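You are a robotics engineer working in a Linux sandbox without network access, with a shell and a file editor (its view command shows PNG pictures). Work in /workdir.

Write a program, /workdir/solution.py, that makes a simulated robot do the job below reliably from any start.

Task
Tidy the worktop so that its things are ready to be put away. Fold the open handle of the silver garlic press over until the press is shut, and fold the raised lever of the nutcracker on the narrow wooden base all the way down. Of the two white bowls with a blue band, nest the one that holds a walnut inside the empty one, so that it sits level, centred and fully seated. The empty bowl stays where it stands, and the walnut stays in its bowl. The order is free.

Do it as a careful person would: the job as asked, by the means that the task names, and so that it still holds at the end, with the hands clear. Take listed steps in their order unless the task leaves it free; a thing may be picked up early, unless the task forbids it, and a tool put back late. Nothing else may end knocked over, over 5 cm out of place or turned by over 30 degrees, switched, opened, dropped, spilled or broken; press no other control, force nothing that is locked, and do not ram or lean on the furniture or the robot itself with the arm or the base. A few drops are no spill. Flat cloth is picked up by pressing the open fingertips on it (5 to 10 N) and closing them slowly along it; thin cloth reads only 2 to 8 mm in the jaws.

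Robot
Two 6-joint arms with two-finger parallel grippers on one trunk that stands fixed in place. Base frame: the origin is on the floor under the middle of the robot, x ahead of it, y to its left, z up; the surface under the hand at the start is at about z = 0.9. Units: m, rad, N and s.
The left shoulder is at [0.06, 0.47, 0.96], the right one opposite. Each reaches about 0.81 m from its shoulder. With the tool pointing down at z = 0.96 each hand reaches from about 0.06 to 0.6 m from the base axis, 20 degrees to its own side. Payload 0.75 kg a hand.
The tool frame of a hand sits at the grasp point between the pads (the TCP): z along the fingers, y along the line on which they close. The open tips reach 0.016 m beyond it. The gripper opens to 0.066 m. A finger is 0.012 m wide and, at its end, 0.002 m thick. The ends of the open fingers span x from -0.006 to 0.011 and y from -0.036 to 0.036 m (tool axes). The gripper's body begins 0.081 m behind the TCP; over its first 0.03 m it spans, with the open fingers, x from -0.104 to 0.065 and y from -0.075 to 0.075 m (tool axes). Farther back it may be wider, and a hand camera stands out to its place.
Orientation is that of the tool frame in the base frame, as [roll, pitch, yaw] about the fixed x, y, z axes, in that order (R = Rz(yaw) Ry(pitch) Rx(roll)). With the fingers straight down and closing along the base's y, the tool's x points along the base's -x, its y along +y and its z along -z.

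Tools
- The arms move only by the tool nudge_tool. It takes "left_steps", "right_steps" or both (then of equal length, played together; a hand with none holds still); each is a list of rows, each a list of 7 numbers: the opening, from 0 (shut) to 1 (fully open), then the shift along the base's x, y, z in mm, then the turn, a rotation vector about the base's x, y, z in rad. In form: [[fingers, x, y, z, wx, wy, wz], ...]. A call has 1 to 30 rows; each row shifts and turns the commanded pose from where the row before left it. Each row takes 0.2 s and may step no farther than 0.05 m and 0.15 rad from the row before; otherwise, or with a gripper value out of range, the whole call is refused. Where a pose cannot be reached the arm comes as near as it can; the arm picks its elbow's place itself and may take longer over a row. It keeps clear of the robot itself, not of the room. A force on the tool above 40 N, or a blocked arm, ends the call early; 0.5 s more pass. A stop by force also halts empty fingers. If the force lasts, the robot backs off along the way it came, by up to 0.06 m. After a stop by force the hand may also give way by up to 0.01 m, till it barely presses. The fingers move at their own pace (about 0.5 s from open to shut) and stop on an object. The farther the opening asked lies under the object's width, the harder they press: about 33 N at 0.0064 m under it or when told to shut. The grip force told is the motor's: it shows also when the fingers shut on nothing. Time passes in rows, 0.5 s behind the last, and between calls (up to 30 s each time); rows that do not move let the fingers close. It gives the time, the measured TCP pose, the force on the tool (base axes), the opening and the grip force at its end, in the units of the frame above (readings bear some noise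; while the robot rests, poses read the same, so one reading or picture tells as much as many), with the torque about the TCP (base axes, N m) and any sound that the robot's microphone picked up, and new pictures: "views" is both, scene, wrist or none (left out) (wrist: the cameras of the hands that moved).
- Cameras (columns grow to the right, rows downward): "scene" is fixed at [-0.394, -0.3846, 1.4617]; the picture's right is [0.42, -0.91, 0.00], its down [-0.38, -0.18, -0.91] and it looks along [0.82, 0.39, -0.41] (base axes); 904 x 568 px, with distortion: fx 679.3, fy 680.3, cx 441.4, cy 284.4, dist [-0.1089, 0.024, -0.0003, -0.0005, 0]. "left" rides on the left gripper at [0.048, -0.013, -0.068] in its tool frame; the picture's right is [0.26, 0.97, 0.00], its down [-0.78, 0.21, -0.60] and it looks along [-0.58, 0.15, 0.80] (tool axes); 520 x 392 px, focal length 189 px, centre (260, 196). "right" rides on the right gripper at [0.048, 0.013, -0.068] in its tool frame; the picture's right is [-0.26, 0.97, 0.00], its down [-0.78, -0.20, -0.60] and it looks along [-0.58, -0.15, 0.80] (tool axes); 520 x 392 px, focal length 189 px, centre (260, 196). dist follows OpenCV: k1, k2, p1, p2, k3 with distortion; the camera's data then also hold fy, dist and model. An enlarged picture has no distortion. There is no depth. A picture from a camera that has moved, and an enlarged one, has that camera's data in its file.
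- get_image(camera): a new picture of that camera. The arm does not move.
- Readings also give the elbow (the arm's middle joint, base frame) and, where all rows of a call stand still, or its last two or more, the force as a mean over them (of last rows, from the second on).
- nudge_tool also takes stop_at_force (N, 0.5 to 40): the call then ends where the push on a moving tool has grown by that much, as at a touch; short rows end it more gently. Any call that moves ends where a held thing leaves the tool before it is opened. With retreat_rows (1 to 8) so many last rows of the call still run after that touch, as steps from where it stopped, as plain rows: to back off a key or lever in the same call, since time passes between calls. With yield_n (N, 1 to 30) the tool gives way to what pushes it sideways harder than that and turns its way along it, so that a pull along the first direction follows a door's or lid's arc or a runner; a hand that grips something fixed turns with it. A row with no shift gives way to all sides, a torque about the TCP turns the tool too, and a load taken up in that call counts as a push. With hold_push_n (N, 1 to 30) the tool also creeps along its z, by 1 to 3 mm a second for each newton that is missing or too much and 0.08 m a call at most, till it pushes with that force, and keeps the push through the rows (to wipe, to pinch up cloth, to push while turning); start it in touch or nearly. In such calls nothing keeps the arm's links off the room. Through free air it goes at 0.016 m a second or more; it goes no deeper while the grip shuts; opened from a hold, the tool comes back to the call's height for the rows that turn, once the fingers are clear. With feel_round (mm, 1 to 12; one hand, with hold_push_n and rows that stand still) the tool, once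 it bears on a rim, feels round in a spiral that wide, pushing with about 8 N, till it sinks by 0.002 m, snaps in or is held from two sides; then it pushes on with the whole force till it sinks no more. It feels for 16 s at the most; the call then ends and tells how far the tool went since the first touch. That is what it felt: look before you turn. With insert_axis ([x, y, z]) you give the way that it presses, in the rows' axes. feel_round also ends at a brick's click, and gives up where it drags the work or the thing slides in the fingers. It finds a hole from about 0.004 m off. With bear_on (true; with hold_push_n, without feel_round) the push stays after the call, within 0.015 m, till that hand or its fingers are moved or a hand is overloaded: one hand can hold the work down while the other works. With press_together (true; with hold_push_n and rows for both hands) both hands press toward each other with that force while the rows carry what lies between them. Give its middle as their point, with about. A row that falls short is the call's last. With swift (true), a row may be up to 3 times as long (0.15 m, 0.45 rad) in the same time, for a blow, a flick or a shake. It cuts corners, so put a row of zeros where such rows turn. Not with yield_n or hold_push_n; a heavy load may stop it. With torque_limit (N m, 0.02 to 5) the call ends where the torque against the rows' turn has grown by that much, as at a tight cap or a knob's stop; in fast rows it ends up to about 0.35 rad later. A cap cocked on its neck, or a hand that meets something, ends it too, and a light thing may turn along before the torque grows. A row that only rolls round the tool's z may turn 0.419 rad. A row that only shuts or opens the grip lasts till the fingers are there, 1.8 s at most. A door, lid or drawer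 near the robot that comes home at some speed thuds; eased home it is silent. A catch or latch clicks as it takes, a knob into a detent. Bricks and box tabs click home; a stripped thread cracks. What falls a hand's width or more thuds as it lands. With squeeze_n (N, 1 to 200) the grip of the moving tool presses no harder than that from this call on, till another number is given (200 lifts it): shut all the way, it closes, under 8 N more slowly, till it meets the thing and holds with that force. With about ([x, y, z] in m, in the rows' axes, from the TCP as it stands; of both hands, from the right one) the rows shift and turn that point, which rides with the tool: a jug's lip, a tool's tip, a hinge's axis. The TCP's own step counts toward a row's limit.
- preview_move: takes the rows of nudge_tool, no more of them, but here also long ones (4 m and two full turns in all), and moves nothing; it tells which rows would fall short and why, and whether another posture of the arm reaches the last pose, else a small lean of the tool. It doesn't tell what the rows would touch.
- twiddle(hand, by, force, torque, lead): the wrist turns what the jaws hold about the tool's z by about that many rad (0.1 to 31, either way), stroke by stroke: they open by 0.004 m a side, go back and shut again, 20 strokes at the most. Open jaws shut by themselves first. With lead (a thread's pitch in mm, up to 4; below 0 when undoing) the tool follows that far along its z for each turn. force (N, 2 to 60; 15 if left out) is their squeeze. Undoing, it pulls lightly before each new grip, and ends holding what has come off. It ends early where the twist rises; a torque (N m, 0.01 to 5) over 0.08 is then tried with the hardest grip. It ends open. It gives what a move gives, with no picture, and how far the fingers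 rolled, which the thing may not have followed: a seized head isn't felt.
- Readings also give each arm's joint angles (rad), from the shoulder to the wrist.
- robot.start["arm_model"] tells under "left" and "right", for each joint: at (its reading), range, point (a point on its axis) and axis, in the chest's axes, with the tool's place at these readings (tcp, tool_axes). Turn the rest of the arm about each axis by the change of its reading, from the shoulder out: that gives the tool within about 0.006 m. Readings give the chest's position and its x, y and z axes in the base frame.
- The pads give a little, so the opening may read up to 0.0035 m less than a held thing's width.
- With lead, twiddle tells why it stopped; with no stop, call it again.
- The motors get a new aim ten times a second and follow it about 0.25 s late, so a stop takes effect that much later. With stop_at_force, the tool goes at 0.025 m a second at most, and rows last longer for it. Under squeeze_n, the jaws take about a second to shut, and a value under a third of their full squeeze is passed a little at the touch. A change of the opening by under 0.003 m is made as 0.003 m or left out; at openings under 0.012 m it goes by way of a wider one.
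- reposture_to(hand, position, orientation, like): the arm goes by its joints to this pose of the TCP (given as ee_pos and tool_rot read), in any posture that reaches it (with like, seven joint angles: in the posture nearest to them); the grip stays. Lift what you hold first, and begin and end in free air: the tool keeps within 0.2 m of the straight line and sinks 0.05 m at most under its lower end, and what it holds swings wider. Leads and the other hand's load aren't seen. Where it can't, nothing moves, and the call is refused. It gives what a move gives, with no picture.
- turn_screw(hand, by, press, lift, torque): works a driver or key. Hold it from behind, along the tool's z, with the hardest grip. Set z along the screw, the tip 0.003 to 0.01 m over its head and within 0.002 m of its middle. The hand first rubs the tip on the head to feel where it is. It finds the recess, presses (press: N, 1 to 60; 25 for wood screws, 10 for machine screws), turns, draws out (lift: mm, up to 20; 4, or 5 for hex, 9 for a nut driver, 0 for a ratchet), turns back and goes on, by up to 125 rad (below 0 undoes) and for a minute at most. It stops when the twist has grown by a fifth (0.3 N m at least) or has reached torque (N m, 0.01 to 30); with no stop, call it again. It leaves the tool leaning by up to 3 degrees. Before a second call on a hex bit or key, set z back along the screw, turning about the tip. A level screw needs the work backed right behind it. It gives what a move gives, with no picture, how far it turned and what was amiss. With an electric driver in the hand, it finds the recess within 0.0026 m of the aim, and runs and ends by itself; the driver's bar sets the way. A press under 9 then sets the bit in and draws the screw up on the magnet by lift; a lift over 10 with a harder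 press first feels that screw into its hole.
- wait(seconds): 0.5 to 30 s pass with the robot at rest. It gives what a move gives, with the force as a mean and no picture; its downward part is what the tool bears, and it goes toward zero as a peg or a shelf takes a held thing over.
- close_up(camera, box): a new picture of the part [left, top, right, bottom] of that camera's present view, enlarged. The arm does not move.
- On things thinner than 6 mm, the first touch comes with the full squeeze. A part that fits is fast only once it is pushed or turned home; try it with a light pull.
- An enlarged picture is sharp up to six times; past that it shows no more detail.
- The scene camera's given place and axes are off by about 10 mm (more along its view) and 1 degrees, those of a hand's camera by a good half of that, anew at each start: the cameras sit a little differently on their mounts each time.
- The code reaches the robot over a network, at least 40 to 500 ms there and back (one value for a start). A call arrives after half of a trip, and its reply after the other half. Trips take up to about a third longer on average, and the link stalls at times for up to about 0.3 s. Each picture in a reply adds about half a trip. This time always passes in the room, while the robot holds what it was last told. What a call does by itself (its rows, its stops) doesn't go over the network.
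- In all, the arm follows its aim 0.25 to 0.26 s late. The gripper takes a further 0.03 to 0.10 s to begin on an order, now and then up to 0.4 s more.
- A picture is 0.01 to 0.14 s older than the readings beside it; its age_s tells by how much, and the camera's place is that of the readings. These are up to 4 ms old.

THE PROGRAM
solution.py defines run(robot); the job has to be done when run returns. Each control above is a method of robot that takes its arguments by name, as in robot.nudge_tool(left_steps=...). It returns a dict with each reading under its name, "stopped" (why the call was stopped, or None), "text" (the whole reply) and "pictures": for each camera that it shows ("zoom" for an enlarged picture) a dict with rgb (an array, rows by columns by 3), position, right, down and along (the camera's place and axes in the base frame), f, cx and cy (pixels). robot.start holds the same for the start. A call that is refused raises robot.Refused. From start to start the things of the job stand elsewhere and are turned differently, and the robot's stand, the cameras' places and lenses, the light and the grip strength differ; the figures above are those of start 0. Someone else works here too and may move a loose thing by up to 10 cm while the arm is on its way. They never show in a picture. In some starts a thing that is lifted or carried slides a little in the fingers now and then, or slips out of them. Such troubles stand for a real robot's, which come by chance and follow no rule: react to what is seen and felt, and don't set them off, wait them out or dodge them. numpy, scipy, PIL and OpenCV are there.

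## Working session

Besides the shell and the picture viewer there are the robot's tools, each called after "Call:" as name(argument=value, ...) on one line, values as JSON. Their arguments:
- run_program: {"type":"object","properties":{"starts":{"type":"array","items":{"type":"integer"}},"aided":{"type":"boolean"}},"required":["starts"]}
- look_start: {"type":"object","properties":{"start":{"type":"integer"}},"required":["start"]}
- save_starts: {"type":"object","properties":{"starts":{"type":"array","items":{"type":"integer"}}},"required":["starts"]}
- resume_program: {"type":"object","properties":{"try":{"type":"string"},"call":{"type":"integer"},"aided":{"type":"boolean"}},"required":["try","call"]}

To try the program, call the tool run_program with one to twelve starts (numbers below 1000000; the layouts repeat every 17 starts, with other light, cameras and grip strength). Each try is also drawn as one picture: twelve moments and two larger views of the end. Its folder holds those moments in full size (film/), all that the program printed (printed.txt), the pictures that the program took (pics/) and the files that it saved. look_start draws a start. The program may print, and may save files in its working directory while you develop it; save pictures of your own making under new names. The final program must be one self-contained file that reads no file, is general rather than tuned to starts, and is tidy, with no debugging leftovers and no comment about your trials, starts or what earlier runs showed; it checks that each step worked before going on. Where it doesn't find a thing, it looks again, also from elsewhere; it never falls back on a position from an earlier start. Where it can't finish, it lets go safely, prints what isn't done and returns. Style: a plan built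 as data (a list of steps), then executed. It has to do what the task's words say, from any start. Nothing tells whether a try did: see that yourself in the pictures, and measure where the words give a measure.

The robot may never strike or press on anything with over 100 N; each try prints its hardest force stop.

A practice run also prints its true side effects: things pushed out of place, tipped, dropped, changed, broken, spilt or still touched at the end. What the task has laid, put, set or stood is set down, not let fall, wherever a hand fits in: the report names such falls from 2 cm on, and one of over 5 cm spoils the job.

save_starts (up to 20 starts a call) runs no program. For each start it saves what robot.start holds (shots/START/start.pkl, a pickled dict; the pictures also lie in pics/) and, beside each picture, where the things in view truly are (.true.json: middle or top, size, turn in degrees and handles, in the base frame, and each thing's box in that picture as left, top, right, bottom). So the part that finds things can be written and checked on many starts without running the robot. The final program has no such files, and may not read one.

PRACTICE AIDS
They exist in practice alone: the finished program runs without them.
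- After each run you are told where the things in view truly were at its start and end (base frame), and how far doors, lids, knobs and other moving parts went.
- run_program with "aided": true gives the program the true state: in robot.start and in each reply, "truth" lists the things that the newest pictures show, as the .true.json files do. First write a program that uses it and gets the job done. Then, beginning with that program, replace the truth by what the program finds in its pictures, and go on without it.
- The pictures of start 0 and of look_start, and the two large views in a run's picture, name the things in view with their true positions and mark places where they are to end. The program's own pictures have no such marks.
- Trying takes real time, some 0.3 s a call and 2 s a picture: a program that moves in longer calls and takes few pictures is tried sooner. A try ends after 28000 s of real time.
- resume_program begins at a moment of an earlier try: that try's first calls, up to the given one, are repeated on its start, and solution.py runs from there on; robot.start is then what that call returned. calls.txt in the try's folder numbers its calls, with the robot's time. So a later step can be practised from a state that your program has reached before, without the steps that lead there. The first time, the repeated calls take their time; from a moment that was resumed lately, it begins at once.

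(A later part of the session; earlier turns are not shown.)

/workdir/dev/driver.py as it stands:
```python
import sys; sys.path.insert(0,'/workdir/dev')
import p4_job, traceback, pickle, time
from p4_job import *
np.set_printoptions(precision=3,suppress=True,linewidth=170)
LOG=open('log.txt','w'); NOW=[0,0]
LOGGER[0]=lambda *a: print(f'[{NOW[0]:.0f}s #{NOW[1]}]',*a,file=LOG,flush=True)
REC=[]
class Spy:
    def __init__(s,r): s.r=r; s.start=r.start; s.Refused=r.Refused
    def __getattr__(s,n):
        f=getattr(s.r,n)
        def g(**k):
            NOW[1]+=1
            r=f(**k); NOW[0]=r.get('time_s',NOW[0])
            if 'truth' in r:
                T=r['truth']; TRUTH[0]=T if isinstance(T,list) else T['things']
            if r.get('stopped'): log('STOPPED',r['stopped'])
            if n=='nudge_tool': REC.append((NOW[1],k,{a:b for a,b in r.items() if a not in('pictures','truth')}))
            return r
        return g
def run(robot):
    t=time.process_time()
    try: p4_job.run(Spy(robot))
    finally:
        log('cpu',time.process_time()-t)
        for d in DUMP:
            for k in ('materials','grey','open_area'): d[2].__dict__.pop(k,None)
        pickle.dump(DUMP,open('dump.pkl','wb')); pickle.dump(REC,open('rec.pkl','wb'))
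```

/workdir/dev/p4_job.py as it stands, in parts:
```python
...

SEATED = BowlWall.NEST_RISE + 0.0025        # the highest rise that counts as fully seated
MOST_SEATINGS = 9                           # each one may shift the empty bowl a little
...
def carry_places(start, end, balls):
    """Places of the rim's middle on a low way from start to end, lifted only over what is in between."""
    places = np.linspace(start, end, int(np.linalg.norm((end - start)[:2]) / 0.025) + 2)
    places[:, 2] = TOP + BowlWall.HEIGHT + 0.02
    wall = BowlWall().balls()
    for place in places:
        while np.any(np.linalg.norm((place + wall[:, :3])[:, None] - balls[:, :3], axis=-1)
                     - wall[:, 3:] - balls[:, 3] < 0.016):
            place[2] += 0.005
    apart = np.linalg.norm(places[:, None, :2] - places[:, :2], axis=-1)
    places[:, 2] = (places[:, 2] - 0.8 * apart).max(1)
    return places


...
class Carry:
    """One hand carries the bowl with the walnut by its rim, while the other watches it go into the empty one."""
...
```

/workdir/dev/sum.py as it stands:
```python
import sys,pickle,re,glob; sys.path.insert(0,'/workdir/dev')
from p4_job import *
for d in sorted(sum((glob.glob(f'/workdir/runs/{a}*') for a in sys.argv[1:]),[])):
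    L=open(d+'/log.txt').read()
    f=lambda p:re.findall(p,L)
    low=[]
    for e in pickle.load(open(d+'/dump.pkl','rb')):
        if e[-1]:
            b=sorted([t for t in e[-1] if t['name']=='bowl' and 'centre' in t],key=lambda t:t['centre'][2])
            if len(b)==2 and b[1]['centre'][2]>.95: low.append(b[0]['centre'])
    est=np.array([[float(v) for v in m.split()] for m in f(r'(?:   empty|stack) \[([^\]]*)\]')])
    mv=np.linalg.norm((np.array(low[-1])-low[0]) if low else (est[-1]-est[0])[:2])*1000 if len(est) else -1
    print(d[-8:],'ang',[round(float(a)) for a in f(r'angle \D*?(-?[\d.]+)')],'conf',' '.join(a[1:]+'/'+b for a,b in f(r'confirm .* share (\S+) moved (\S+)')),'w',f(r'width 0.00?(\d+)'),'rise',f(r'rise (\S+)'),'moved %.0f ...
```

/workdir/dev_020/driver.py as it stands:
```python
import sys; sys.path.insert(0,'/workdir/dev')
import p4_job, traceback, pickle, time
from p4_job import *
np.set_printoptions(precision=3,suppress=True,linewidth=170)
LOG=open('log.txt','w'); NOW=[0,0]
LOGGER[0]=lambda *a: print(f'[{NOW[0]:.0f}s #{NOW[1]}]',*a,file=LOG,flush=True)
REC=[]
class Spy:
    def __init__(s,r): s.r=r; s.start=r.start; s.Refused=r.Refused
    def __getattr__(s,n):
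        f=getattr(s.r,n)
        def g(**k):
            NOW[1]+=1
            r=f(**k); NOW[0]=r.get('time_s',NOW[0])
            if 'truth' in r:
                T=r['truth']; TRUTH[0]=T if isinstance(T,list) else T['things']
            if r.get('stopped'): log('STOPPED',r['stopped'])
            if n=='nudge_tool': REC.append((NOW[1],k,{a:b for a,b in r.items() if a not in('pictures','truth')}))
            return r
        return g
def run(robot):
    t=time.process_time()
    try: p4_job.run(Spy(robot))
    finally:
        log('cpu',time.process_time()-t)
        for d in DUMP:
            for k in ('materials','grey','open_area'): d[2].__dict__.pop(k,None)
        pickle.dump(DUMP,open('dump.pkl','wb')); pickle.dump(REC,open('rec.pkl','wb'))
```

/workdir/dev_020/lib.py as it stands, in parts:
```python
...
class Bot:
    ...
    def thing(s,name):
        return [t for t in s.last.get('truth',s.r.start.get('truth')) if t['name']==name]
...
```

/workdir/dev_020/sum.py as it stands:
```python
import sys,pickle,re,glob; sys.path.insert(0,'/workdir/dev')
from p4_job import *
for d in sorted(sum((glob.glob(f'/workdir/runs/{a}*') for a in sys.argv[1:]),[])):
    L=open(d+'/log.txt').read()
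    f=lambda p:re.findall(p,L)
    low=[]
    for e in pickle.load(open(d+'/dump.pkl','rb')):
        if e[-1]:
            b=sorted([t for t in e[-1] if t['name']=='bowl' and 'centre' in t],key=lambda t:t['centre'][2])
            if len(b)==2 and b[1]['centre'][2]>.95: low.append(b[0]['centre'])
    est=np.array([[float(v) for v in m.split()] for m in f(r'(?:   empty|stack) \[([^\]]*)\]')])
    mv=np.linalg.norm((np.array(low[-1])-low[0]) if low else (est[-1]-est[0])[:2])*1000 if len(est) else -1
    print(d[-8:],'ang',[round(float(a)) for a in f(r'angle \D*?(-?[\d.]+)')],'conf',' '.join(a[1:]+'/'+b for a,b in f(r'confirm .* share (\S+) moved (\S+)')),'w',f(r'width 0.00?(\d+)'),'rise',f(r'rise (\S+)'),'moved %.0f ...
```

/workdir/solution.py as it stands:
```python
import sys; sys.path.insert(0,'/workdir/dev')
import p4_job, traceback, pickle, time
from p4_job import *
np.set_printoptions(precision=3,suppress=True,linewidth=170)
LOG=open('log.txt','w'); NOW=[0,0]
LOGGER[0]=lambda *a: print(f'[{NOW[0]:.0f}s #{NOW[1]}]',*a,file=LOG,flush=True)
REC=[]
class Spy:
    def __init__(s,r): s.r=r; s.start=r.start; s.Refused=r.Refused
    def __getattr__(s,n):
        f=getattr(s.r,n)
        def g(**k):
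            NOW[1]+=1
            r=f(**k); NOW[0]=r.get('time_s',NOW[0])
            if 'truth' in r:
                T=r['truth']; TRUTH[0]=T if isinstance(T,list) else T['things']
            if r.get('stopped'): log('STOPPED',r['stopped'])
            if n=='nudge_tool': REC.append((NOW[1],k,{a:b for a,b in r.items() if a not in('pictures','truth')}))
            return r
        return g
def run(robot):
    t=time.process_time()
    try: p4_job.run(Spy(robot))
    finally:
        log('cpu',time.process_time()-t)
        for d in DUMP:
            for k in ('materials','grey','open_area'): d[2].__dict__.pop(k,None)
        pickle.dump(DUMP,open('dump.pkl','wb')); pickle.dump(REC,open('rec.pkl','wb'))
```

```bash
cd /workdir; python3 dev/plans.py > /tmp/plans_before.txt 2>&1
sed -i 's/places\[:, 2\] = TOP + BowlWall.HEIGHT + 0.02$/places[:, 2] = TOP + BowlWall.HEIGHT + 0.025/; s/- wall\[:, 3:\] - balls\[:, 3\] < 0.016):/- wall[:, 3:] - balls[:, 3] < 0.024):/; s/SEATED = BowlWall.NEST_RISE + 0.0025 /SEATED = BowlWall.NEST_RISE + 0.003  /' dev/p4_job.py
grep -n "0.025$\|< 0.024\|^SEATED" dev/p4_job.py
python3 dev/plans.py > /tmp/plans_after.txt 2>&1; cat /tmp/plans_before.txt | sed 's/.*| //' ; echo; cat /tmp/plans_after.txt
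```

```text
253:SEATED = BowlWall.NEST_RISE + 0.003         # the highest rise that counts as fully seated
275:    places[:, 2] = TOP + BowlWall.HEIGHT + 0.025
279:                     - wall[:, 3:] - balls[:, 3] < 0.024):
r [0.898 0.047 0.034 0.047] [218.  60.] 2.2
r [0.735 0.039 0.033 0.047] [268.   0.] 2.3
r [0.605 0.033 0.023 0.033] [170. -15.] 2.3
r [0.933 0.047 0.033 0.047] [248.  45.] 2.2
r [0.81  0.047 0.033 0.047] [171. -15.] 2.1
r [0.908 0.045 0.044 0.047] [277.   0.] 2.1
l [1.    0.047 0.044 0.047] [82.  0.] 2.1
l [0.871 0.033 0.023 0.033] [179.  30.] 2.2
r [1.    0.047 0.044 0.047] [277.   0.] 2.2
l [0.795 0.033 0.024 0.033] [90.  0.] 2.0
r [0.847 0.047 0.044 0.047] [172.   0.] 2.0
r [1.    0.041 0.033 0.047] [238.  30.] 2.2
l [0.963 0.046 0.033 0.047] [61. 45.] 1.9
r [0.982 0.047 0.033 0.047] [258.  30.] 1.9
l [0.777 0.047 0.033 0.047] [178.  15.] 1.9
l [0.672 0.047 0.033 0.047] [61.  0.] 1.8
l [0.486 0.033 0.024 0.033] [90.  0.] 1.9

0 r [ 0.49  0.64 -0.59] [ 0.13  0.64 -0.75] [1.    0.024 0.025 0.013] mill 0.078 | l [ 0.79 -0.4  -0.47] [ 0.71 -0.   -0.71] [0.754 0.021 0.077 0.178]  | r [0.822 0.047 0.033 0.047] [228.  45.] 2.2
1 r [ 0.77  0.64 -0.  ] [ 0.13  0.64 -0.75] [ 0.952  0.024  0.025 -0.003] mill 0.049 | l [ 0.87 -0.38 -0.32] [ 0.64 -0.13 -0.75] [0.824 0.026 0.065 0.144]  | r [0.68  0.047 0.033 0.047] [268.   0.] 1.9
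2 r [ 0.72  0.64 -0.26] [ 0.13  0.64 -0.75] [1.    0.024 0.025 0.003] mill 0.047 | l [ 0.87 -0.09 -0.49] [ 0.77 -0.   -0.64] [1.    0.026 0.048 0.183]  | r [0.524 0.032 0.024 0.033] [279.   0.] 2.0
3 r [ 0.59  0.64 -0.49] [ 0.13  0.64 -0.75] [1.    0.024 0.025 0.009] mill 0.035 | l [ 0.87 -0.17 -0.47] [ 0.77 -0.   -0.64] [0.96  0.026 0.053 0.183]  | r [0.879 0.041 0.033 0.047] [201. -30.] 2.0
4 r [ 0.72  0.64 -0.26] [ 0.13  0.64 -0.75] [1.    0.024 0.025 0.003] mill 0.033 | l [ 0.87 -0.17 -0.47] [ 0.77 -0.   -0.64] [1.    0.026 0.056 0.183]  | r [0.755 0.032 0.032 0.047] [278.   0.] 1.9
5 r [ 0.59  0.64 -0.49] [ 0.13  0.64 -0.75] [0.962 0.024 0.025 0.009] mill 0.018 | l [ 0.87  0.17 -0.47] [ 0.77 -0.   -0.64] [1.    0.027 0.025 0.183]  | r [0.86  0.047 0.044 0.047] [182.   0.] 2.2
6 r [ 0.72  0.64 -0.26] [ 0.13  0.64 -0.75] [0.59  0.024 0.025 0.003] mill 0.053 | l [ 0.87  0.17 -0.47] [ 0.64  0.13 -0.75] [1.    0.027 0.025 0.179]  | l [1.    0.047 0.044 0.047] [187.   0.] 2.2
7 r [ 0.72  0.64 -0.26] [ 0.13  0.64 -0.75] [0.903 0.024 0.025 0.003] mill 0.033 | l [ 0.87  0.09 -0.49] [ 0.77 -0.   -0.64] [1.    0.027 0.033 0.183]  | l [0.587 0.046 0.033 0.047] [61. 15.] 2.3
8 r [ 0.59  0.64 -0.49] [ 0.13  0.64 -0.75] [0.934 0.024 0.025 0.009] mill 0.023 | l [ 0.87  0.17 -0.47] [ 0.64 -0.   -0.77] [1.    0.026 0.025 0.172]  | r [0.994 0.047 0.044 0.047] [277.   0.] 2.2
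9 r [ 0.59  0.64 -0.49] [ 0.13  0.64 -0.75] [0.932 0.024 0.025 0.009] mill 0.072 | l [ 0.87  0.17 -0.47] [ 0.64  0.13 -0.75] [1.    0.027 0.025 0.179]  | l [0.746 0.033 0.024 0.033] [90.  0.] 2.2
10 r [ 0.77  0.64 -0.  ] [ 0.13  0.64 -0.75] [ 0.948  0.024  0.025 -0.003] mill 0.053 | l [ 0.79 -0.47 -0.4 ] [ 0.71 -0.   -0.71] [0.765 0.018 0.009 0.17 ]  | r [1.    0.047 0.033 0.047] [171.   0.] 1.8
11 r [ 0.59  0.64 -0.49] [ 0.13  0.64 -0.75] [1.    0.024 0.025 0.009] mill 0.030 | l [ 0.79 -0.31 -0.53] [ 0.71 -0.   -0.71] [1.    0.024 0.075 0.178]  | r [1.    0.046 0.033 0.047] [238.  30.] 1.9
12 r [ 0.59  0.64 -0.49] [ 0.13  0.64 -0.75] [0.929 0.024 0.025 0.009] mill 0.025 | l [ 0.87  0.17 -0.47] [ 0.64 -0.   -0.77] [1.    0.026 0.025 0.172]  | l [0.963 0.047 0.033 0.047] [61. 45.] 2.1
13 r [ 0.59  0.64 -0.49] [ 0.13  0.64 -0.75] [0.962 0.024 0.025 0.009] mill 0.016 | l [ 0.87  0.17 -0.47] [ 0.77 -0.   -0.64] [1.    0.027 0.025 0.183]  | r [0.916 0.047 0.033 0.047] [191. -15.] 1.9
14 r [ 0.66  0.64 -0.38] [ 0.13  0.64 -0.75] [0.905 0.024 0.025 0.006] mill 0.079 | l [ 0.87  0.17 -0.47] [ 0.77 -0.   -0.64] [1.    0.027 0.025 0.183]  | l [0.777 0.047 0.033 0.047] [178.  15.] 1.9
15 r [ 0.72  0.64 -0.26] [ 0.13  0.64 -0.75] [0.869 0.024 0.025 0.003] mill 0.038 | l [ 0.87  0.09 -0.49] [ 0.77 -0.   -0.64] [0.981 0.027 0.033 0.183]  | l [0.672 0.047 0.033 0.047] [61.  0.] 2.2
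16 r [ 0.66  0.64 -0.38] [ 0.13  0.64 -0.75] [0.967 0.024 0.025 0.006] mill 0.031 | l [ 0.87  0.17 -0.47] [ 0.64 -0.   -0.77] [0.897 0.026 0.025 0.172]  | l [0.44  0.033 0.024 0.033] [90.  0.] 2.2
```

Call:
run_program(starts=[154,146,160,161,162,164], aided=true)

```text
start 154: the program ran to its end; ended at 355 s after 188 calls; force stops 0; side effects: none; picture: runs/023_start154/film.png
truly, at the start (base frame, m): garlic press handle middle [0.49, -0.012, 0.966], turned to 150.0 degrees (shut 0.0, open 150.0); nutcracker lever middle [0.708, -0.316, 1.105], turned to -79.9 degrees (shut -80.0, open 7.0); bowl middle [0.427, -0.251, 0.935], turned -90.0 degrees; walnut middle [0.426, -0.262, 0.918], turned -91.0 degrees; coffee mill crank middle [0.71, -0.502, 1.103], turned to 0.0 degrees (shut 0.0, open 360.0); lever nutcracker middle [0.63, -0.316, 0.936], turned -90.0 degrees
truly, at the end (base frame, m): garlic press handle middle [0.49, 0.119, 0.931], turned to -0.0 degrees (shut 0.0, open 150.0); nutcracker lever middle [0.589, -0.316, 0.945], turned to 7.0 degrees (shut -80.0, open 7.0); bowl middle [0.664, -0.14, 0.953], turned -92.0 degrees; coffee mill crank middle [0.71, -0.502, 1.103], turned to 0.0 degrees (shut 0.0, open 360.0); lever nutcracker middle [0.63, -0.316, 0.936], turned -90.0 degrees
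truly, parts that move: garlic press handle turns from 0 (shut) to 150 (open) degrees: 150 at the start, -0 to 150 on the way, -0 at the end; nutcracker lever turns from -80 (shut) to 7 (open) degrees: -79.9 at the start, -79.9 to 7 on the way, 7 at the end; coffee mill crank turns from 0 (shut) to 360 (open) degrees: 0 at the start, 0 to 0 on the way, 0 at the end; top linen drawer slides from 0 (shut) to 400 (open) mm: 0 at the start, 0 to 0 on the way, 0 at the end; coffee mill drawer slides from 0 (shut) to 75 (open) mm: 0 at the start, 0 to 0 on the way, 0 at the end; pepper mill top turns from 0 (shut) to 360 (open) degrees: -0 at the start, -0 to -0 on the way, -0 at the end; salt mill top turns from 0 (shut) to 360 (open) degrees: -0 at the start, -0 to -0 on the way, -0 at the end; middle linen drawer slides from 0 (shut) to 400 (open) mm: 0 at the start, 0 to 0 on the way, 0 at the end

start 146: the program ran to its end; ended at 373 s after 207 calls; force stops 0; side effects: none; picture: runs/023_start146/film.png
truly, at the start (base frame, m): garlic press handle middle [0.49, -0.006, 0.966], turned to 150.0 degrees (shut 0.0, open 150.0); nutcracker lever middle [0.708, -0.31, 1.105], turned to -79.9 degrees (shut -80.0, open 7.0); bowl middle [0.427, -0.245, 0.935], turned -90.0 degrees; walnut middle [0.426, -0.256, 0.918], turned -91.0 degrees; coffee mill crank middle [0.71, -0.502, 1.103], turned to 0.0 degrees (shut 0.0, open 360.0); lever nutcracker middle [0.63, -0.31, 0.936], turned -90.0 degrees
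truly, at the end (base frame, m): garlic press handle middle [0.49, 0.125, 0.931], turned to -0.0 degrees (shut 0.0, open 150.0); nutcracker lever middle [0.589, -0.31, 0.945], turned to 7.0 degrees (shut -80.0, open 7.0); bowl middle [0.57, -0.04, 0.954], turned -72.0 degrees; coffee mill crank middle [0.71, -0.502, 1.103], turned to 0.0 degrees (shut 0.0, open 360.0); lever nutcracker middle [0.63, -0.31, 0.936], turned -90.0 degrees
truly, parts that move: garlic press handle turns from 0 (shut) to 150 (open) degrees: 150 at the start, -0 to 150 on the way, -0 at the end; nutcracker lever turns from -80 (shut) to 7 (open) degrees: -79.9 at the start, -79.9 to 7 on the way, 7 at the end; coffee mill crank turns from 0 (shut) to 360 (open) degrees: 0 at the start, 0 to 0 on the way, 0 at the end; top linen drawer slides from 0 (shut) to 400 (open) mm: 0 at the start, 0 to 0 on the way, 0 at the end; coffee mill drawer slides from 0 (shut) to 75 (open) mm: 0 at the start, 0 to 0 on the way, 0 at the end; pepper mill top turns from 0 (shut) to 360 (open) degrees: -0 at the start, -0 to -0 on the way, -0 at the end; salt mill top turns from 0 (shut) to 360 (open) degrees: -0 at the start, -0 to -0 on the way, -0 at the end; middle linen drawer slides from 0 (shut) to 400 (open) mm: 0 at the start, 0 to 0 on the way, 0 at the end

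start 160: the program ran to its end; ended at 367 s after 169 calls; force stops 0; side effects: none; picture: runs/023_start160/film.png
truly, at the start (base frame, m): garlic press handle middle [0.44, 0.077, 0.966], turned to 150.0 degrees (shut 0.0, open 150.0); nutcracker lever middle [0.658, -0.227, 1.105], turned to -79.9 degrees (shut -80.0, open 7.0); bowl middle [0.377, -0.162, 0.935], turned -90.0 degrees; coffee mill crank middle [0.66, -0.402, 1.103], turned to 0.0 degrees (shut 0.0, open 360.0); garlic press middle [0.44, 0.222, 0.914], turned -90.0 degrees; walnut middle [0.376, -0.173, 0.918], turned -91.0 degrees; sponge middle [0.48, -0.73, 0.916]; lever nutcracker middle [0.58, -0.227, 0.936], turned -90.0 degrees
truly, at the end (base frame, m): garlic press handle middle [0.44, 0.208, 0.931], turned to -0.0 degrees (shut 0.0, open 150.0); nutcracker lever middle [0.539, -0.227, 0.945], turned to 7.0 degrees (shut -80.0, open 7.0); bowl middle [0.643, 0.148, 0.953], turned -78.0 degrees; coffee mill crank middle [0.66, -0.402, 1.103], turned to 0.0 degrees (shut 0.0, open 360.0); garlic press middle [0.439, 0.222, 0.914], turned -89.0 degrees; sponge middle [0.48, -0.73, 0.916]; lever nutcracker middle [0.58, -0.227, 0.936], turned -90.0 degrees
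truly, parts that move: garlic press handle turns from 0 (shut) to 150 (open) degrees: 150 at the start, -0 to 150 on the way, -0 at the end; nutcracker lever turns from -80 (shut) to 7 (open) degrees: -79.9 at the start, -79.9 to 7 on the way, 7 at the end; coffee mill crank turns from 0 (shut) to 360 (open) degrees: 0 at the start, 0 to 0 on the way, 0 at the end; top linen drawer slides from 0 (shut) to 400 (open) mm: 0 at the start, 0 to 0 on the way, 0 at the end; kitchen scale tare button slides from 0 (shut) to 2 (open) mm: -0 at the start, -0 to -0 on the way, -0 at the end; coffee mill drawer slides from 0 (shut) to 75 (open) mm: 0 at the start, 0 to 0 on the way, 0 at the end; pepper mill top turns from 0 (shut) to 360 (open) degrees: -0 at the start, -0 to -0 on the way, -0 at the end; salt mill top turns from 0 (shut) to 360 (open) degrees: -0 at the start, -0 to -0 on the way, -0 at the end

start 161: the program ran to its end; ended at 369 s after 194 calls; force stops 0; side effects: none; picture: runs/023_start161/film.png
truly, at the start (base frame, m): garlic press handle middle [0.39, 0.084, 0.966], turned to 150.0 degrees (shut 0.0, open 150.0); nutcracker lever middle [0.608, -0.22, 1.105], turned to -79.9 degrees (shut -80.0, open 7.0); bowl middle [0.327, -0.155, 0.935], turned -90.0 degrees; bowl top [0.509, -0.024, 0.904], turned 123.0 degrees; coffee mill crank middle [0.61, -0.402, 1.103], turned to 0.0 degrees (shut 0.0, open 360.0); garlic press middle [0.39, 0.229, 0.914], turned -90.0 degrees; sponge middle [0.43, -0.73, 0.916]; walnut middle [0.326, -0.166, 0.918], turned -91.0 degrees; kitchen scale tare button middle [0.564, -0.645, 0.919], slid to -0.0 (shut 0.0, open 0.002); lever nutcracker middle [0.53, -0.22, 0.936], turned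 -90.0 degrees; coffee mill middle [0.68, -0.39, 0.99], turned -80.0 degrees; orange half middle [0.615, 0.672, 0.931], turned -50.0 degrees; coffee mill drawer middle [0.67, -0.392, 0.929], slid to 0.0 (shut 0.0, open 0.075); kitchen scale middle [0.65, -0.59, 0.909], turned -90.0 degrees
truly, at the end (base frame, m): garlic press handle middle [0.392, 0.216, 0.931], turned to -0.0 degrees (shut 0.0, open 150.0); nutcracker lever middle [0.489, -0.22, 0.945], turned to 7.0 degrees (shut -80.0, open 7.0); bowl middle [0.51, -0.023, 0.953], turned -87.0 degrees; coffee mill crank middle [0.61, -0.402, 1.103], turned to 0.0 degrees (shut 0.0, open 360.0); sponge middle [0.43, -0.73, 0.916]; garlic press middle [0.392, 0.229, 0.914], turned -91.0 degrees; kitchen scale tare button middle [0.564, -0.645, 0.919], slid to -0.0 (shut 0.0, open 0.002); orange half middle [0.615, 0.672, 0.931], turned -50.0 degrees; lever nutcracker middle [0.53, -0.22, 0.936], turned -90.0 degrees; coffee mill middle [0.68, -0.39, 0.99], turned -80.0 degrees; kitchen scale middle [0.65, -0.59, 0.909], turned -90.0 degrees; coffee mill drawer middle [0.67, -0.392, 0.929], slid to 0.0 (shut 0.0, open 0.075)
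truly, parts that move: garlic press handle turns from 0 (shut) to 150 (open) degrees: 150 at the start, -0 to 150 on the way, -0 at the end; nutcracker lever turns from -80 (shut) to 7 (open) degrees: -79.9 at the start, -79.9 to 7 on the way, 7 at the end; coffee mill crank turns from 0 (shut) to 360 (open) degrees: 0 at the start, 0 to 0 on the way, 0 at the end; kitchen scale tare button slides from 0 (shut) to 2 (open) mm: -0 at the start, -0 to -0 on the way, -0 at the end; coffee mill drawer slides from 0 (shut) to 75 (open) mm: 0 at the start, 0 to 0 on the way, 0 at the end; top linen drawer slides from 0 (shut) to 400 (open) mm: 0 at the start, 0 to 0 on the way, 0 at the end; pepper mill top turns from 0 (shut) to 360 (open) degrees: -0 at the start, -0 to -0 on the way, -0 at the end

start 162: the program ran to its end; ended at 369 s after 212 calls; force stops 0; side effects: none; picture: runs/023_start162/film.png
truly, at the start (base frame, m): garlic press handle middle [0.372, 0.134, 0.966], turned to 150.0 degrees (shut 0.0, open 150.0); nutcracker lever middle [0.59, -0.17, 1.105], turned to -79.9 degrees (shut -80.0, open 7.0); bowl middle [0.309, -0.105, 0.935], turned -90.0 degrees; coffee mill crank middle [0.61, -0.402, 1.103], turned to 0.0 degrees (shut 0.0, open 360.0); garlic press middle [0.372, 0.279, 0.914], turned -90.0 degrees; sponge middle [0.43, -0.73, 0.916]; kitchen scale tare button middle [0.564, -0.645, 0.919], slid to -0.0 (shut 0.0, open 0.002); coffee mill middle [0.68, -0.39, 0.99], turned -80.0 degrees; coffee mill drawer middle [0.67, -0.392, 0.929], slid to 0.0 (shut 0.0, open 0.075); lever nutcracker middle [0.512, -0.17, 0.936], turned -90.0 degrees; kitchen scale middle [0.65, -0.59, 0.909], turned -90.0 degrees
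truly, at the end (base frame, m): garlic press handle middle [0.371, 0.265, 0.931], turned to -0.0 degrees (shut 0.0, open 150.0); nutcracker lever middle [0.471, -0.17, 0.945], turned to 7.0 degrees (shut -80.0, open 7.0); bowl middle [0.647, 0.068, 0.954], turned -102.0 degrees; coffee mill crank middle [0.61, -0.402, 1.103], turned to 0.0 degrees (shut 0.0, open 360.0); garlic press middle [0.371, 0.279, 0.914], turned -88.0 degrees; sponge middle [0.43, -0.73, 0.916]; kitchen scale tare button middle [0.564, -0.645, 0.919], slid to -0.0 (shut 0.0, open 0.002); coffee mill middle [0.68, -0.39, 0.99], turned -80.0 degrees; coffee mill drawer middle [0.67, -0.392, 0.929], slid to 0.0 (shut 0.0, open 0.075); lever nutcracker middle [0.512, -0.17, 0.936], turned -90.0 degrees; kitchen scale middle [0.65, -0.59, 0.909], turned -90.0 degrees
truly, parts that move: garlic press handle turns from 0 (shut) to 150 (open) degrees: 150 at the start, -0 to 150 on the way, -0 at the end; nutcracker lever turns from -80 (shut) to 7 (open) degrees: -79.9 at the start, -79.9 to 7 on the way, 7 at the end; coffee mill crank turns from 0 (shut) to 360 (open) degrees: 0 at the start, 0 to 0 on the way, 0 at the end; kitchen scale tare button slides from 0 (shut) to 2 (open) mm: -0 at the start, -0 to -0 on the way, -0 at the end; coffee mill drawer slides from 0 (shut) to 75 (open) mm: 0 at the start, 0 to 0 on the way, 0 at the end; top linen drawer slides from 0 (shut) to 400 (open) mm: 0 at the start, 0 to 0 on the way, 0 at the end

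start 164: the program ran to its end; ended at 420 s after 224 calls; force stops 0; side effects: none; picture: runs/023_start164/film.png
truly, at the start (base frame, m): garlic press handle middle [0.39, -0.007, 0.966], turned to 150.0 degrees (shut 0.0, open 150.0); nutcracker lever middle [0.608, -0.311, 1.105], turned to -79.9 degrees (shut -80.0, open 7.0); bowl middle [0.327, -0.246, 0.935], turned -90.0 degrees; coffee mill crank middle [0.61, -0.502, 1.103], turned to 0.0 degrees (shut 0.0, open 360.0); walnut middle [0.326, -0.257, 0.918], turned -91.0 degrees; lever nutcracker middle [0.53, -0.311, 0.936], turned -90.0 degrees; orange half middle [0.615, 0.581, 0.931], turned -50.0 degrees; coffee mill middle [0.68, -0.49, 0.99], turned -80.0 degrees; small beech board middle [0.615, 0.629, 0.906], turned -87.0 degrees; garlic press middle [0.39, 0.138, 0.914], turned -90.0 degrees; coffee mill drawer middle [0.67, -0.492, 0.929], slid to 0.0 (shut 0.0, open 0.075); orange half middle [0.615, 0.677, 0.931], turned -90.0 degrees
truly, at the end (base frame, m): garlic press handle middle [0.389, 0.125, 0.931], turned to -0.0 degrees (shut 0.0, open 150.0); nutcracker lever middle [0.489, -0.312, 0.945], turned to 7.0 degrees (shut -80.0, open 7.0); bowl middle [0.617, -0.096, 0.953], turned -13.0 degrees; coffee mill crank middle [0.61, -0.502, 1.103], turned to 0.0 degrees (shut 0.0, open 360.0); lever nutcracker middle [0.53, -0.311, 0.936], turned -90.0 degrees; coffee mill middle [0.68, -0.49, 0.99], turned -80.0 degrees; coffee mill drawer middle [0.67, -0.492, 0.929], slid to 0.0 (shut 0.0, open 0.075); garlic press middle [0.388, 0.139, 0.914], turned -86.0 degrees
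truly, parts that move: garlic press handle turns from 0 (shut) to 150 (open) degrees: 150 at the start, -0 to 150 on the way, -0 at the end; nutcracker lever turns from -80 (shut) to 7 (open) degrees: -79.9 at the start, -79.9 to 7 on the way, 7 at the end; coffee mill crank turns from 0 (shut) to 360 (open) degrees: 0 at the start, 0 to 0 on the way, 0 at the end; coffee mill drawer slides from 0 (shut) to 75 (open) mm: 0 at the start, 0 to 0 on the way, 0 at the end; pepper mill top turns from 0 (shut) to 360 (open) degrees: -0 at the start, -0 to -0 on the way, -0 at the end; top linen drawer slides from 0 (shut) to 400 (open) mm: 0 at the start, 0 to 0 on the way, 0 at the end; citrus press lever turns from -75 (shut) to 8 (open) degrees: -74.9 at the start, -74.9 to -74.9 on the way, -74.9 at the end
Setback in nesting the bowls: stopped in row 8 (right hand): the held thing left the tool; the commanded pose is now the measured one
```

```bash
cd /workdir; python3 dev/sum.py 023; grep -n "SETBACK" -B14 -A40 runs/023_start164/log.txt | cut -c1-170; grep -c . solution.py; grep -n "0.025$\|< 0.024\|^SEATED" dev/p4_job.py
```

```text
start146 ang [81, -7, 151, 1] conf .54/2.0 .38/2.1 .40/1.3 .26/6.2 .44/1.0 .36/2.0 w ['46', '34', '34'] rise ['24.6', '22.8', '18.8', '18.4'] moved 16 nut ['0.44'] stops 0 setbacks 0
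start154 ang [81, -8, 150, 1] conf .61/0.7 .34/2.7 .38/3.2 .23/1.3 .36/1.0 .21/1.8 w ['56', '44'] rise ['29.9', '18.4', '18.7'] moved 6 nut ['0.28'] stops 0 setbacks 0
start160 ang [80, -7, 151, 1] conf .41/1.4 .11/0.5 .48/1.7 .41/3.1 .43/0.4 .40/1.0 w ['58'] rise ['17.8', '17.7'] moved 2 nut ['0.63'] stops 0 setbacks 0
start161 ang [80, -7, 152, 1] conf .37/1.0 .09/1.0 .41/2.0 .26/3.2 .41/0.3 .45/0.7 w ['58'] rise ['18.5', '18.0'] moved 1 nut ['0.27'] stops 0 setbacks 0
start162 ang [80, -7, 151, 1] conf .42/1.5 .26/1.7 .49/1.7 .38/3.1 .42/2.6 .37/4.5 w ['62', '62', '59'] rise ['26.3', '27.9', '19.8', '19.3'] moved 4 nut ['0.56'] stops 0 setbacks 0
start164 ang [81, -7, 150, 2] conf .48/0.7 .12/1.0 .51/2.5 .40/2.1 .44/0.7 .41/1.1 .44/1.8 .35/1.7 w ['6', '6', '6'] rise ['27.7', '18.0', '17.9'] moved 4 nut ['0.11'] stops 1 setbacks 1
40-[249s #123]    garlic press score 0.66 share 0.58 support 0.35 [0.398 0.023 1.643 0.023]
41-[249s #123]    garlic press score 0.57 share 0.63 support 0.41 [0.395 0.075 1.646 0.035]
42-[249s #123]    garlic press score 0.56 share 0.51 support 0.28 [0.399 0.011 1.643 0.022]
43-[249s #123]    garlic press score 0.52 share 0.53 support 0.25 [ 0.397 -0.003  1.624  0.02 ]
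44-[249s #123] angle garlic press 1.752900125201029
45-[260s #126]    bowl with the walnut score 0.85 share 1.00 support 0.50 [ 0.328 -0.246  0.97   0.003  0.004]
46-[260s #126] right [array([0.909, 0.038, 0.033, 0.046]), array([248.,  30.])]
47-[273s #129]    empty [ 0.621 -0.097  0.971] 0.99 rel [-293.238 -148.85    -0.347] [0.144 0.257]
48-[273s #130] confirm bowl with the walnut share 0.44 moved 0.7
49-[278s #134] confirm bowl with the walnut share 0.41 moved 1.1
50-[282s #137] width 0.006
51-[286s #141]    empty [ 0.621 -0.097  0.971] 0.99 rel [-293.905 -146.877   24.571] [-0.6   0.26]
52-[292s #143]    empty [ 0.621 -0.097  0.971] 0.98 rel [-145.618  -71.161   37.096] [0.265 1.278]
53-[295s #144] STOPPED stopped in row 8 (right hand): the held thing left the tool; the commanded pose is now the measured one
54:[302s #148] SETBACK stopped in row 8 (right hand): the held thing left the tool; the commanded pose is now the measured one
55-[313s #152]    bowl with the walnut score 0.58 share 0.99 support 0.55 [ 0.62  -0.096  0.971  0.001  0.006]
56-[313s #152]    bowl with the walnut score 0.44 share 1.00 support 0.25 [ 0.485 -0.202  0.971 -0.042  0.014]
57-[313s #152] right [array([0.897, 0.047, 0.033, 0.047]), array([111.,  45.])]
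58-[328s #157]    empty [ 0.621 -0.098  0.969] 0.99 rel [-135.968 -104.198    2.205] [-2.39   0.819]
59-[328s #158] confirm bowl with the walnut share 0.44 moved 1.8
60-[333s #162] confirm bowl with the walnut share 0.35 moved 1.7
61-[340s #167] width 0.006
62-[345s #171]    empty [ 0.621 -0.098  0.969] 0.99 rel [-134.61  -104.425   48.171] [0.018 0.034]
63-[352s #173] watch [ 1.431 -9.44  -3.688] 0.95 w 0.006
64-[352s #173]    empty [ 0.621 -0.098  0.969] 0.98 rel [ 5.088 -6.216 64.733] [2.499 1.661]
65-[354s #175] watch [-0.683  1.005  0.427] 0.97 w 0.006
66-[354s #175]    empty [ 0.621 -0.098  0.969] 0.98 rel [-0.6    0.279 73.116] [-0.189  0.808]
67-[355s #177] watch [-1.04   1.14  -0.157] 0.96 w 0.006
68-[355s #177]    empty [ 0.62  -0.098  0.969] 0.98 rel [-1.231  0.812 58.457] [-0.033  0.234]
69-[357s #179] watch [ 0.382  0.071 -0.302] 0.95 w 0.006
70-[357s #179]    empty [ 0.62  -0.098  0.969] 0.98 rel [ 0.03  -0.182 55.203] [ 0.063 -0.155]
71-[359s #181] watch [-0.24   0.441  0.125] 0.95 w 0.006
72-[359s #181]    empty [ 0.621 -0.098  0.969] 0.99 rel [-1.002  0.066 41.652] [0.347 0.177]
73-[371s #192] stack [ 0.62  -0.099  0.968] rise 27.7 share 0.94 [-0.141 -1.862]
74-[371s #192] twist [-0.29 10.  ]
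75-[378s #197] width 0.006
76-[383s #201] watch [-0.311  2.201 -3.299] 0.97 w 0.006
77-[383s #201]    empty [ 0.619 -0.097  0.968] 0.96 rel [ 0.908  2.138 51.444] [0.138 0.746]
78-[384s #203] watch [ 0.61  -0.242 -0.65 ] 0.99 w 0.006
79-[384s #203]    empty [ 0.619 -0.097  0.968] 0.96 rel [ 0.435 -1.156 38.708] [-0.072  0.523]
80-[386s #205] watch [-0.418 -0.185 -0.071] 0.99 w 0.006
81-[386s #205]    empty [ 0.619 -0.097  0.968] 0.96 rel [-1.143  0.407 40.187] [ 0.028 -0.102]
82-[395s #214] stack [ 0.618 -0.097  0.968] rise 18.0 share 0.95 [ 0.015 -0.144]
83-[414s #223]    bowl with the walnut score 0.81 share 0.89 support 0.43 [ 0.618 -0.094  0.987  0.     0.001]
84-[414s #223] stack [ 0.618 -0.094  0.969] rise 17.9 share 0.94 [0.019 0.062]
85-[414s #223]    walnut [ 0.618 -0.094  0.987] 0.11432898
86-[420s #224] cpu 48.040949293
28
253:SEATED = BowlWall.NEST_RISE + 0.003         # the highest rise that counts as fully seated
275:    places[:, 2] = TOP + BowlWall.HEIGHT + 0.025
279:                     - wall[:, 3:] - balls[:, 3] < 0.024):
```

View /workdir/runs/023_start164/film.png

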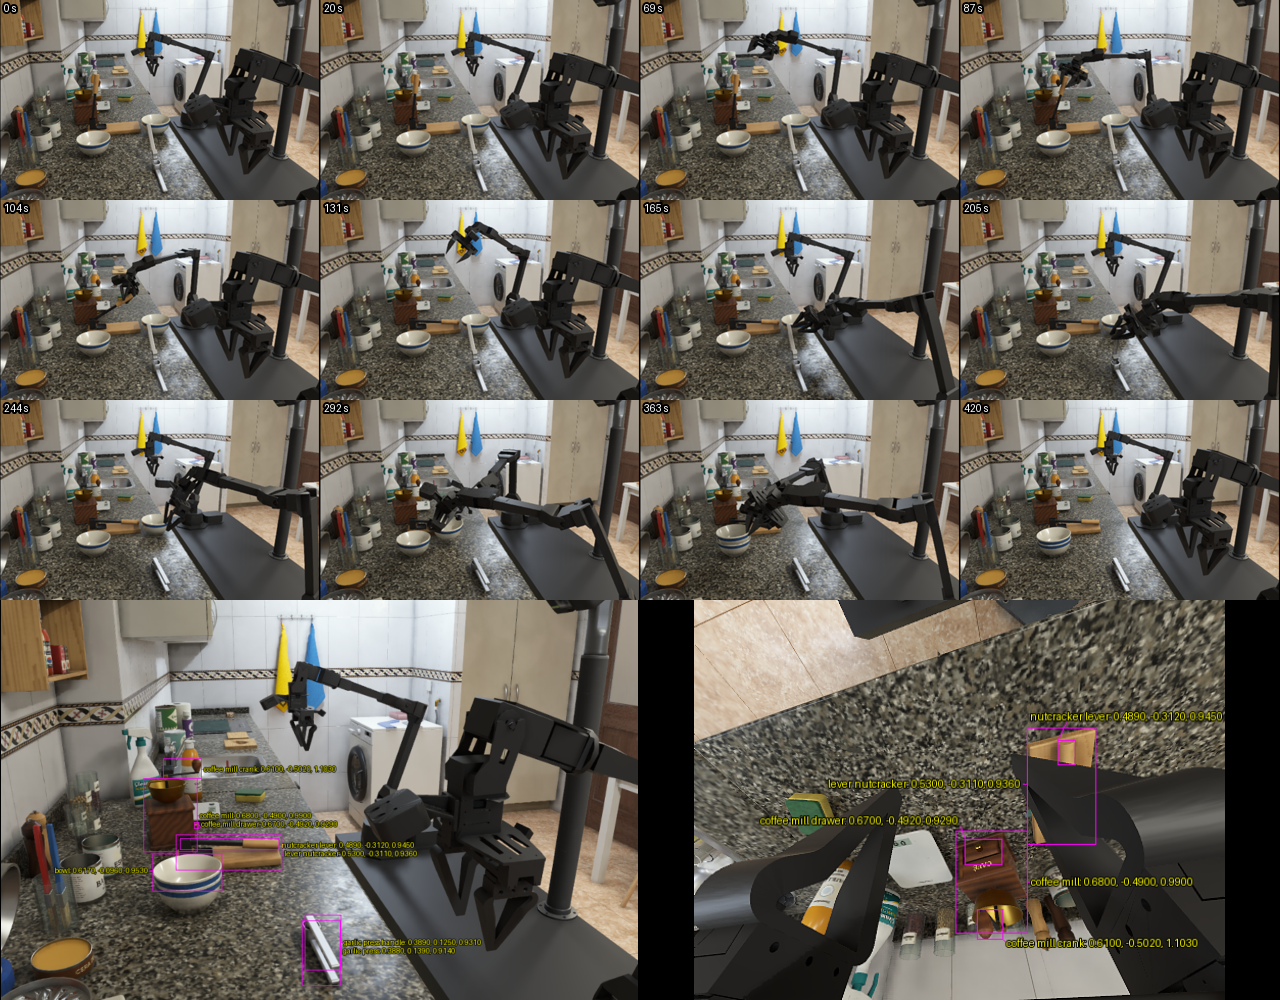

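```bash
cd /workdir; rm -rf dev_023; cp -r dev dev_023 2>/dev/null; cat dev/driver.py > dev/driver_fault.py; cat >> dev/driver_fault.py <<'EOF'

# ---- practice only: make the belief wrong once per thing, as if the thing had been moved after the last look
import os, re
SEED=int((re.findall(r'start(\d+)',os.getcwd()) or [int(time.time())%1000])[-1]); RNG=np.random.default_rng(SEED)
def offset():
    a=RNG.uniform(0,2*np.pi); return RNG.uniform(.04,.09)*np.array([np.cos(a),np.sin(a)])
DONE=set(); _fold,_nest,_see=p4_job.fold,p4_job.nest,p4_job.Carry.see_empty_bowl; BLIND=[0]
def fold(top,thing):
    if thing.name not in DONE:
        DONE.add(thing.name); d=offset(); thing.state=thing.state.copy(); thing.state[:2]+=d; log('FAULT',thing.name,d)
    _fold(top,thing)
def nest(top):
    if 'full' not in DONE:
        DONE.add('full'); d=offset(); top.full.state=top.full.state.copy(); top.full.state[:2]+=d; log('FAULT full',d)
    elif 'empty' not in DONE:
        DONE.add('empty'); d=offset(); top.empty.state=top.empty.state.copy(); top.empty.state[:2]+=d; BLIND[0]=2; log('FAULT empty',d)
    _nest(top)
def see(self,view,**k):
    if BLIND[0]: BLIND[0]-=1; return
    _see(self,view,**k)
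p4_job.fold,p4_job.nest,p4_job.Carry.see_empty_bowl=fold,nest,see
EOF
cp dev/driver_fault.py solution.py; python3 -c "import ast;ast.parse(open('solution.py').read())"; du -sh dev_023 runs; df -h /workdir | tail -1
```

```text
4.0M	dev_023
2.1G	runs
/dev/vda        252G  3.7G   78G   5% /
```

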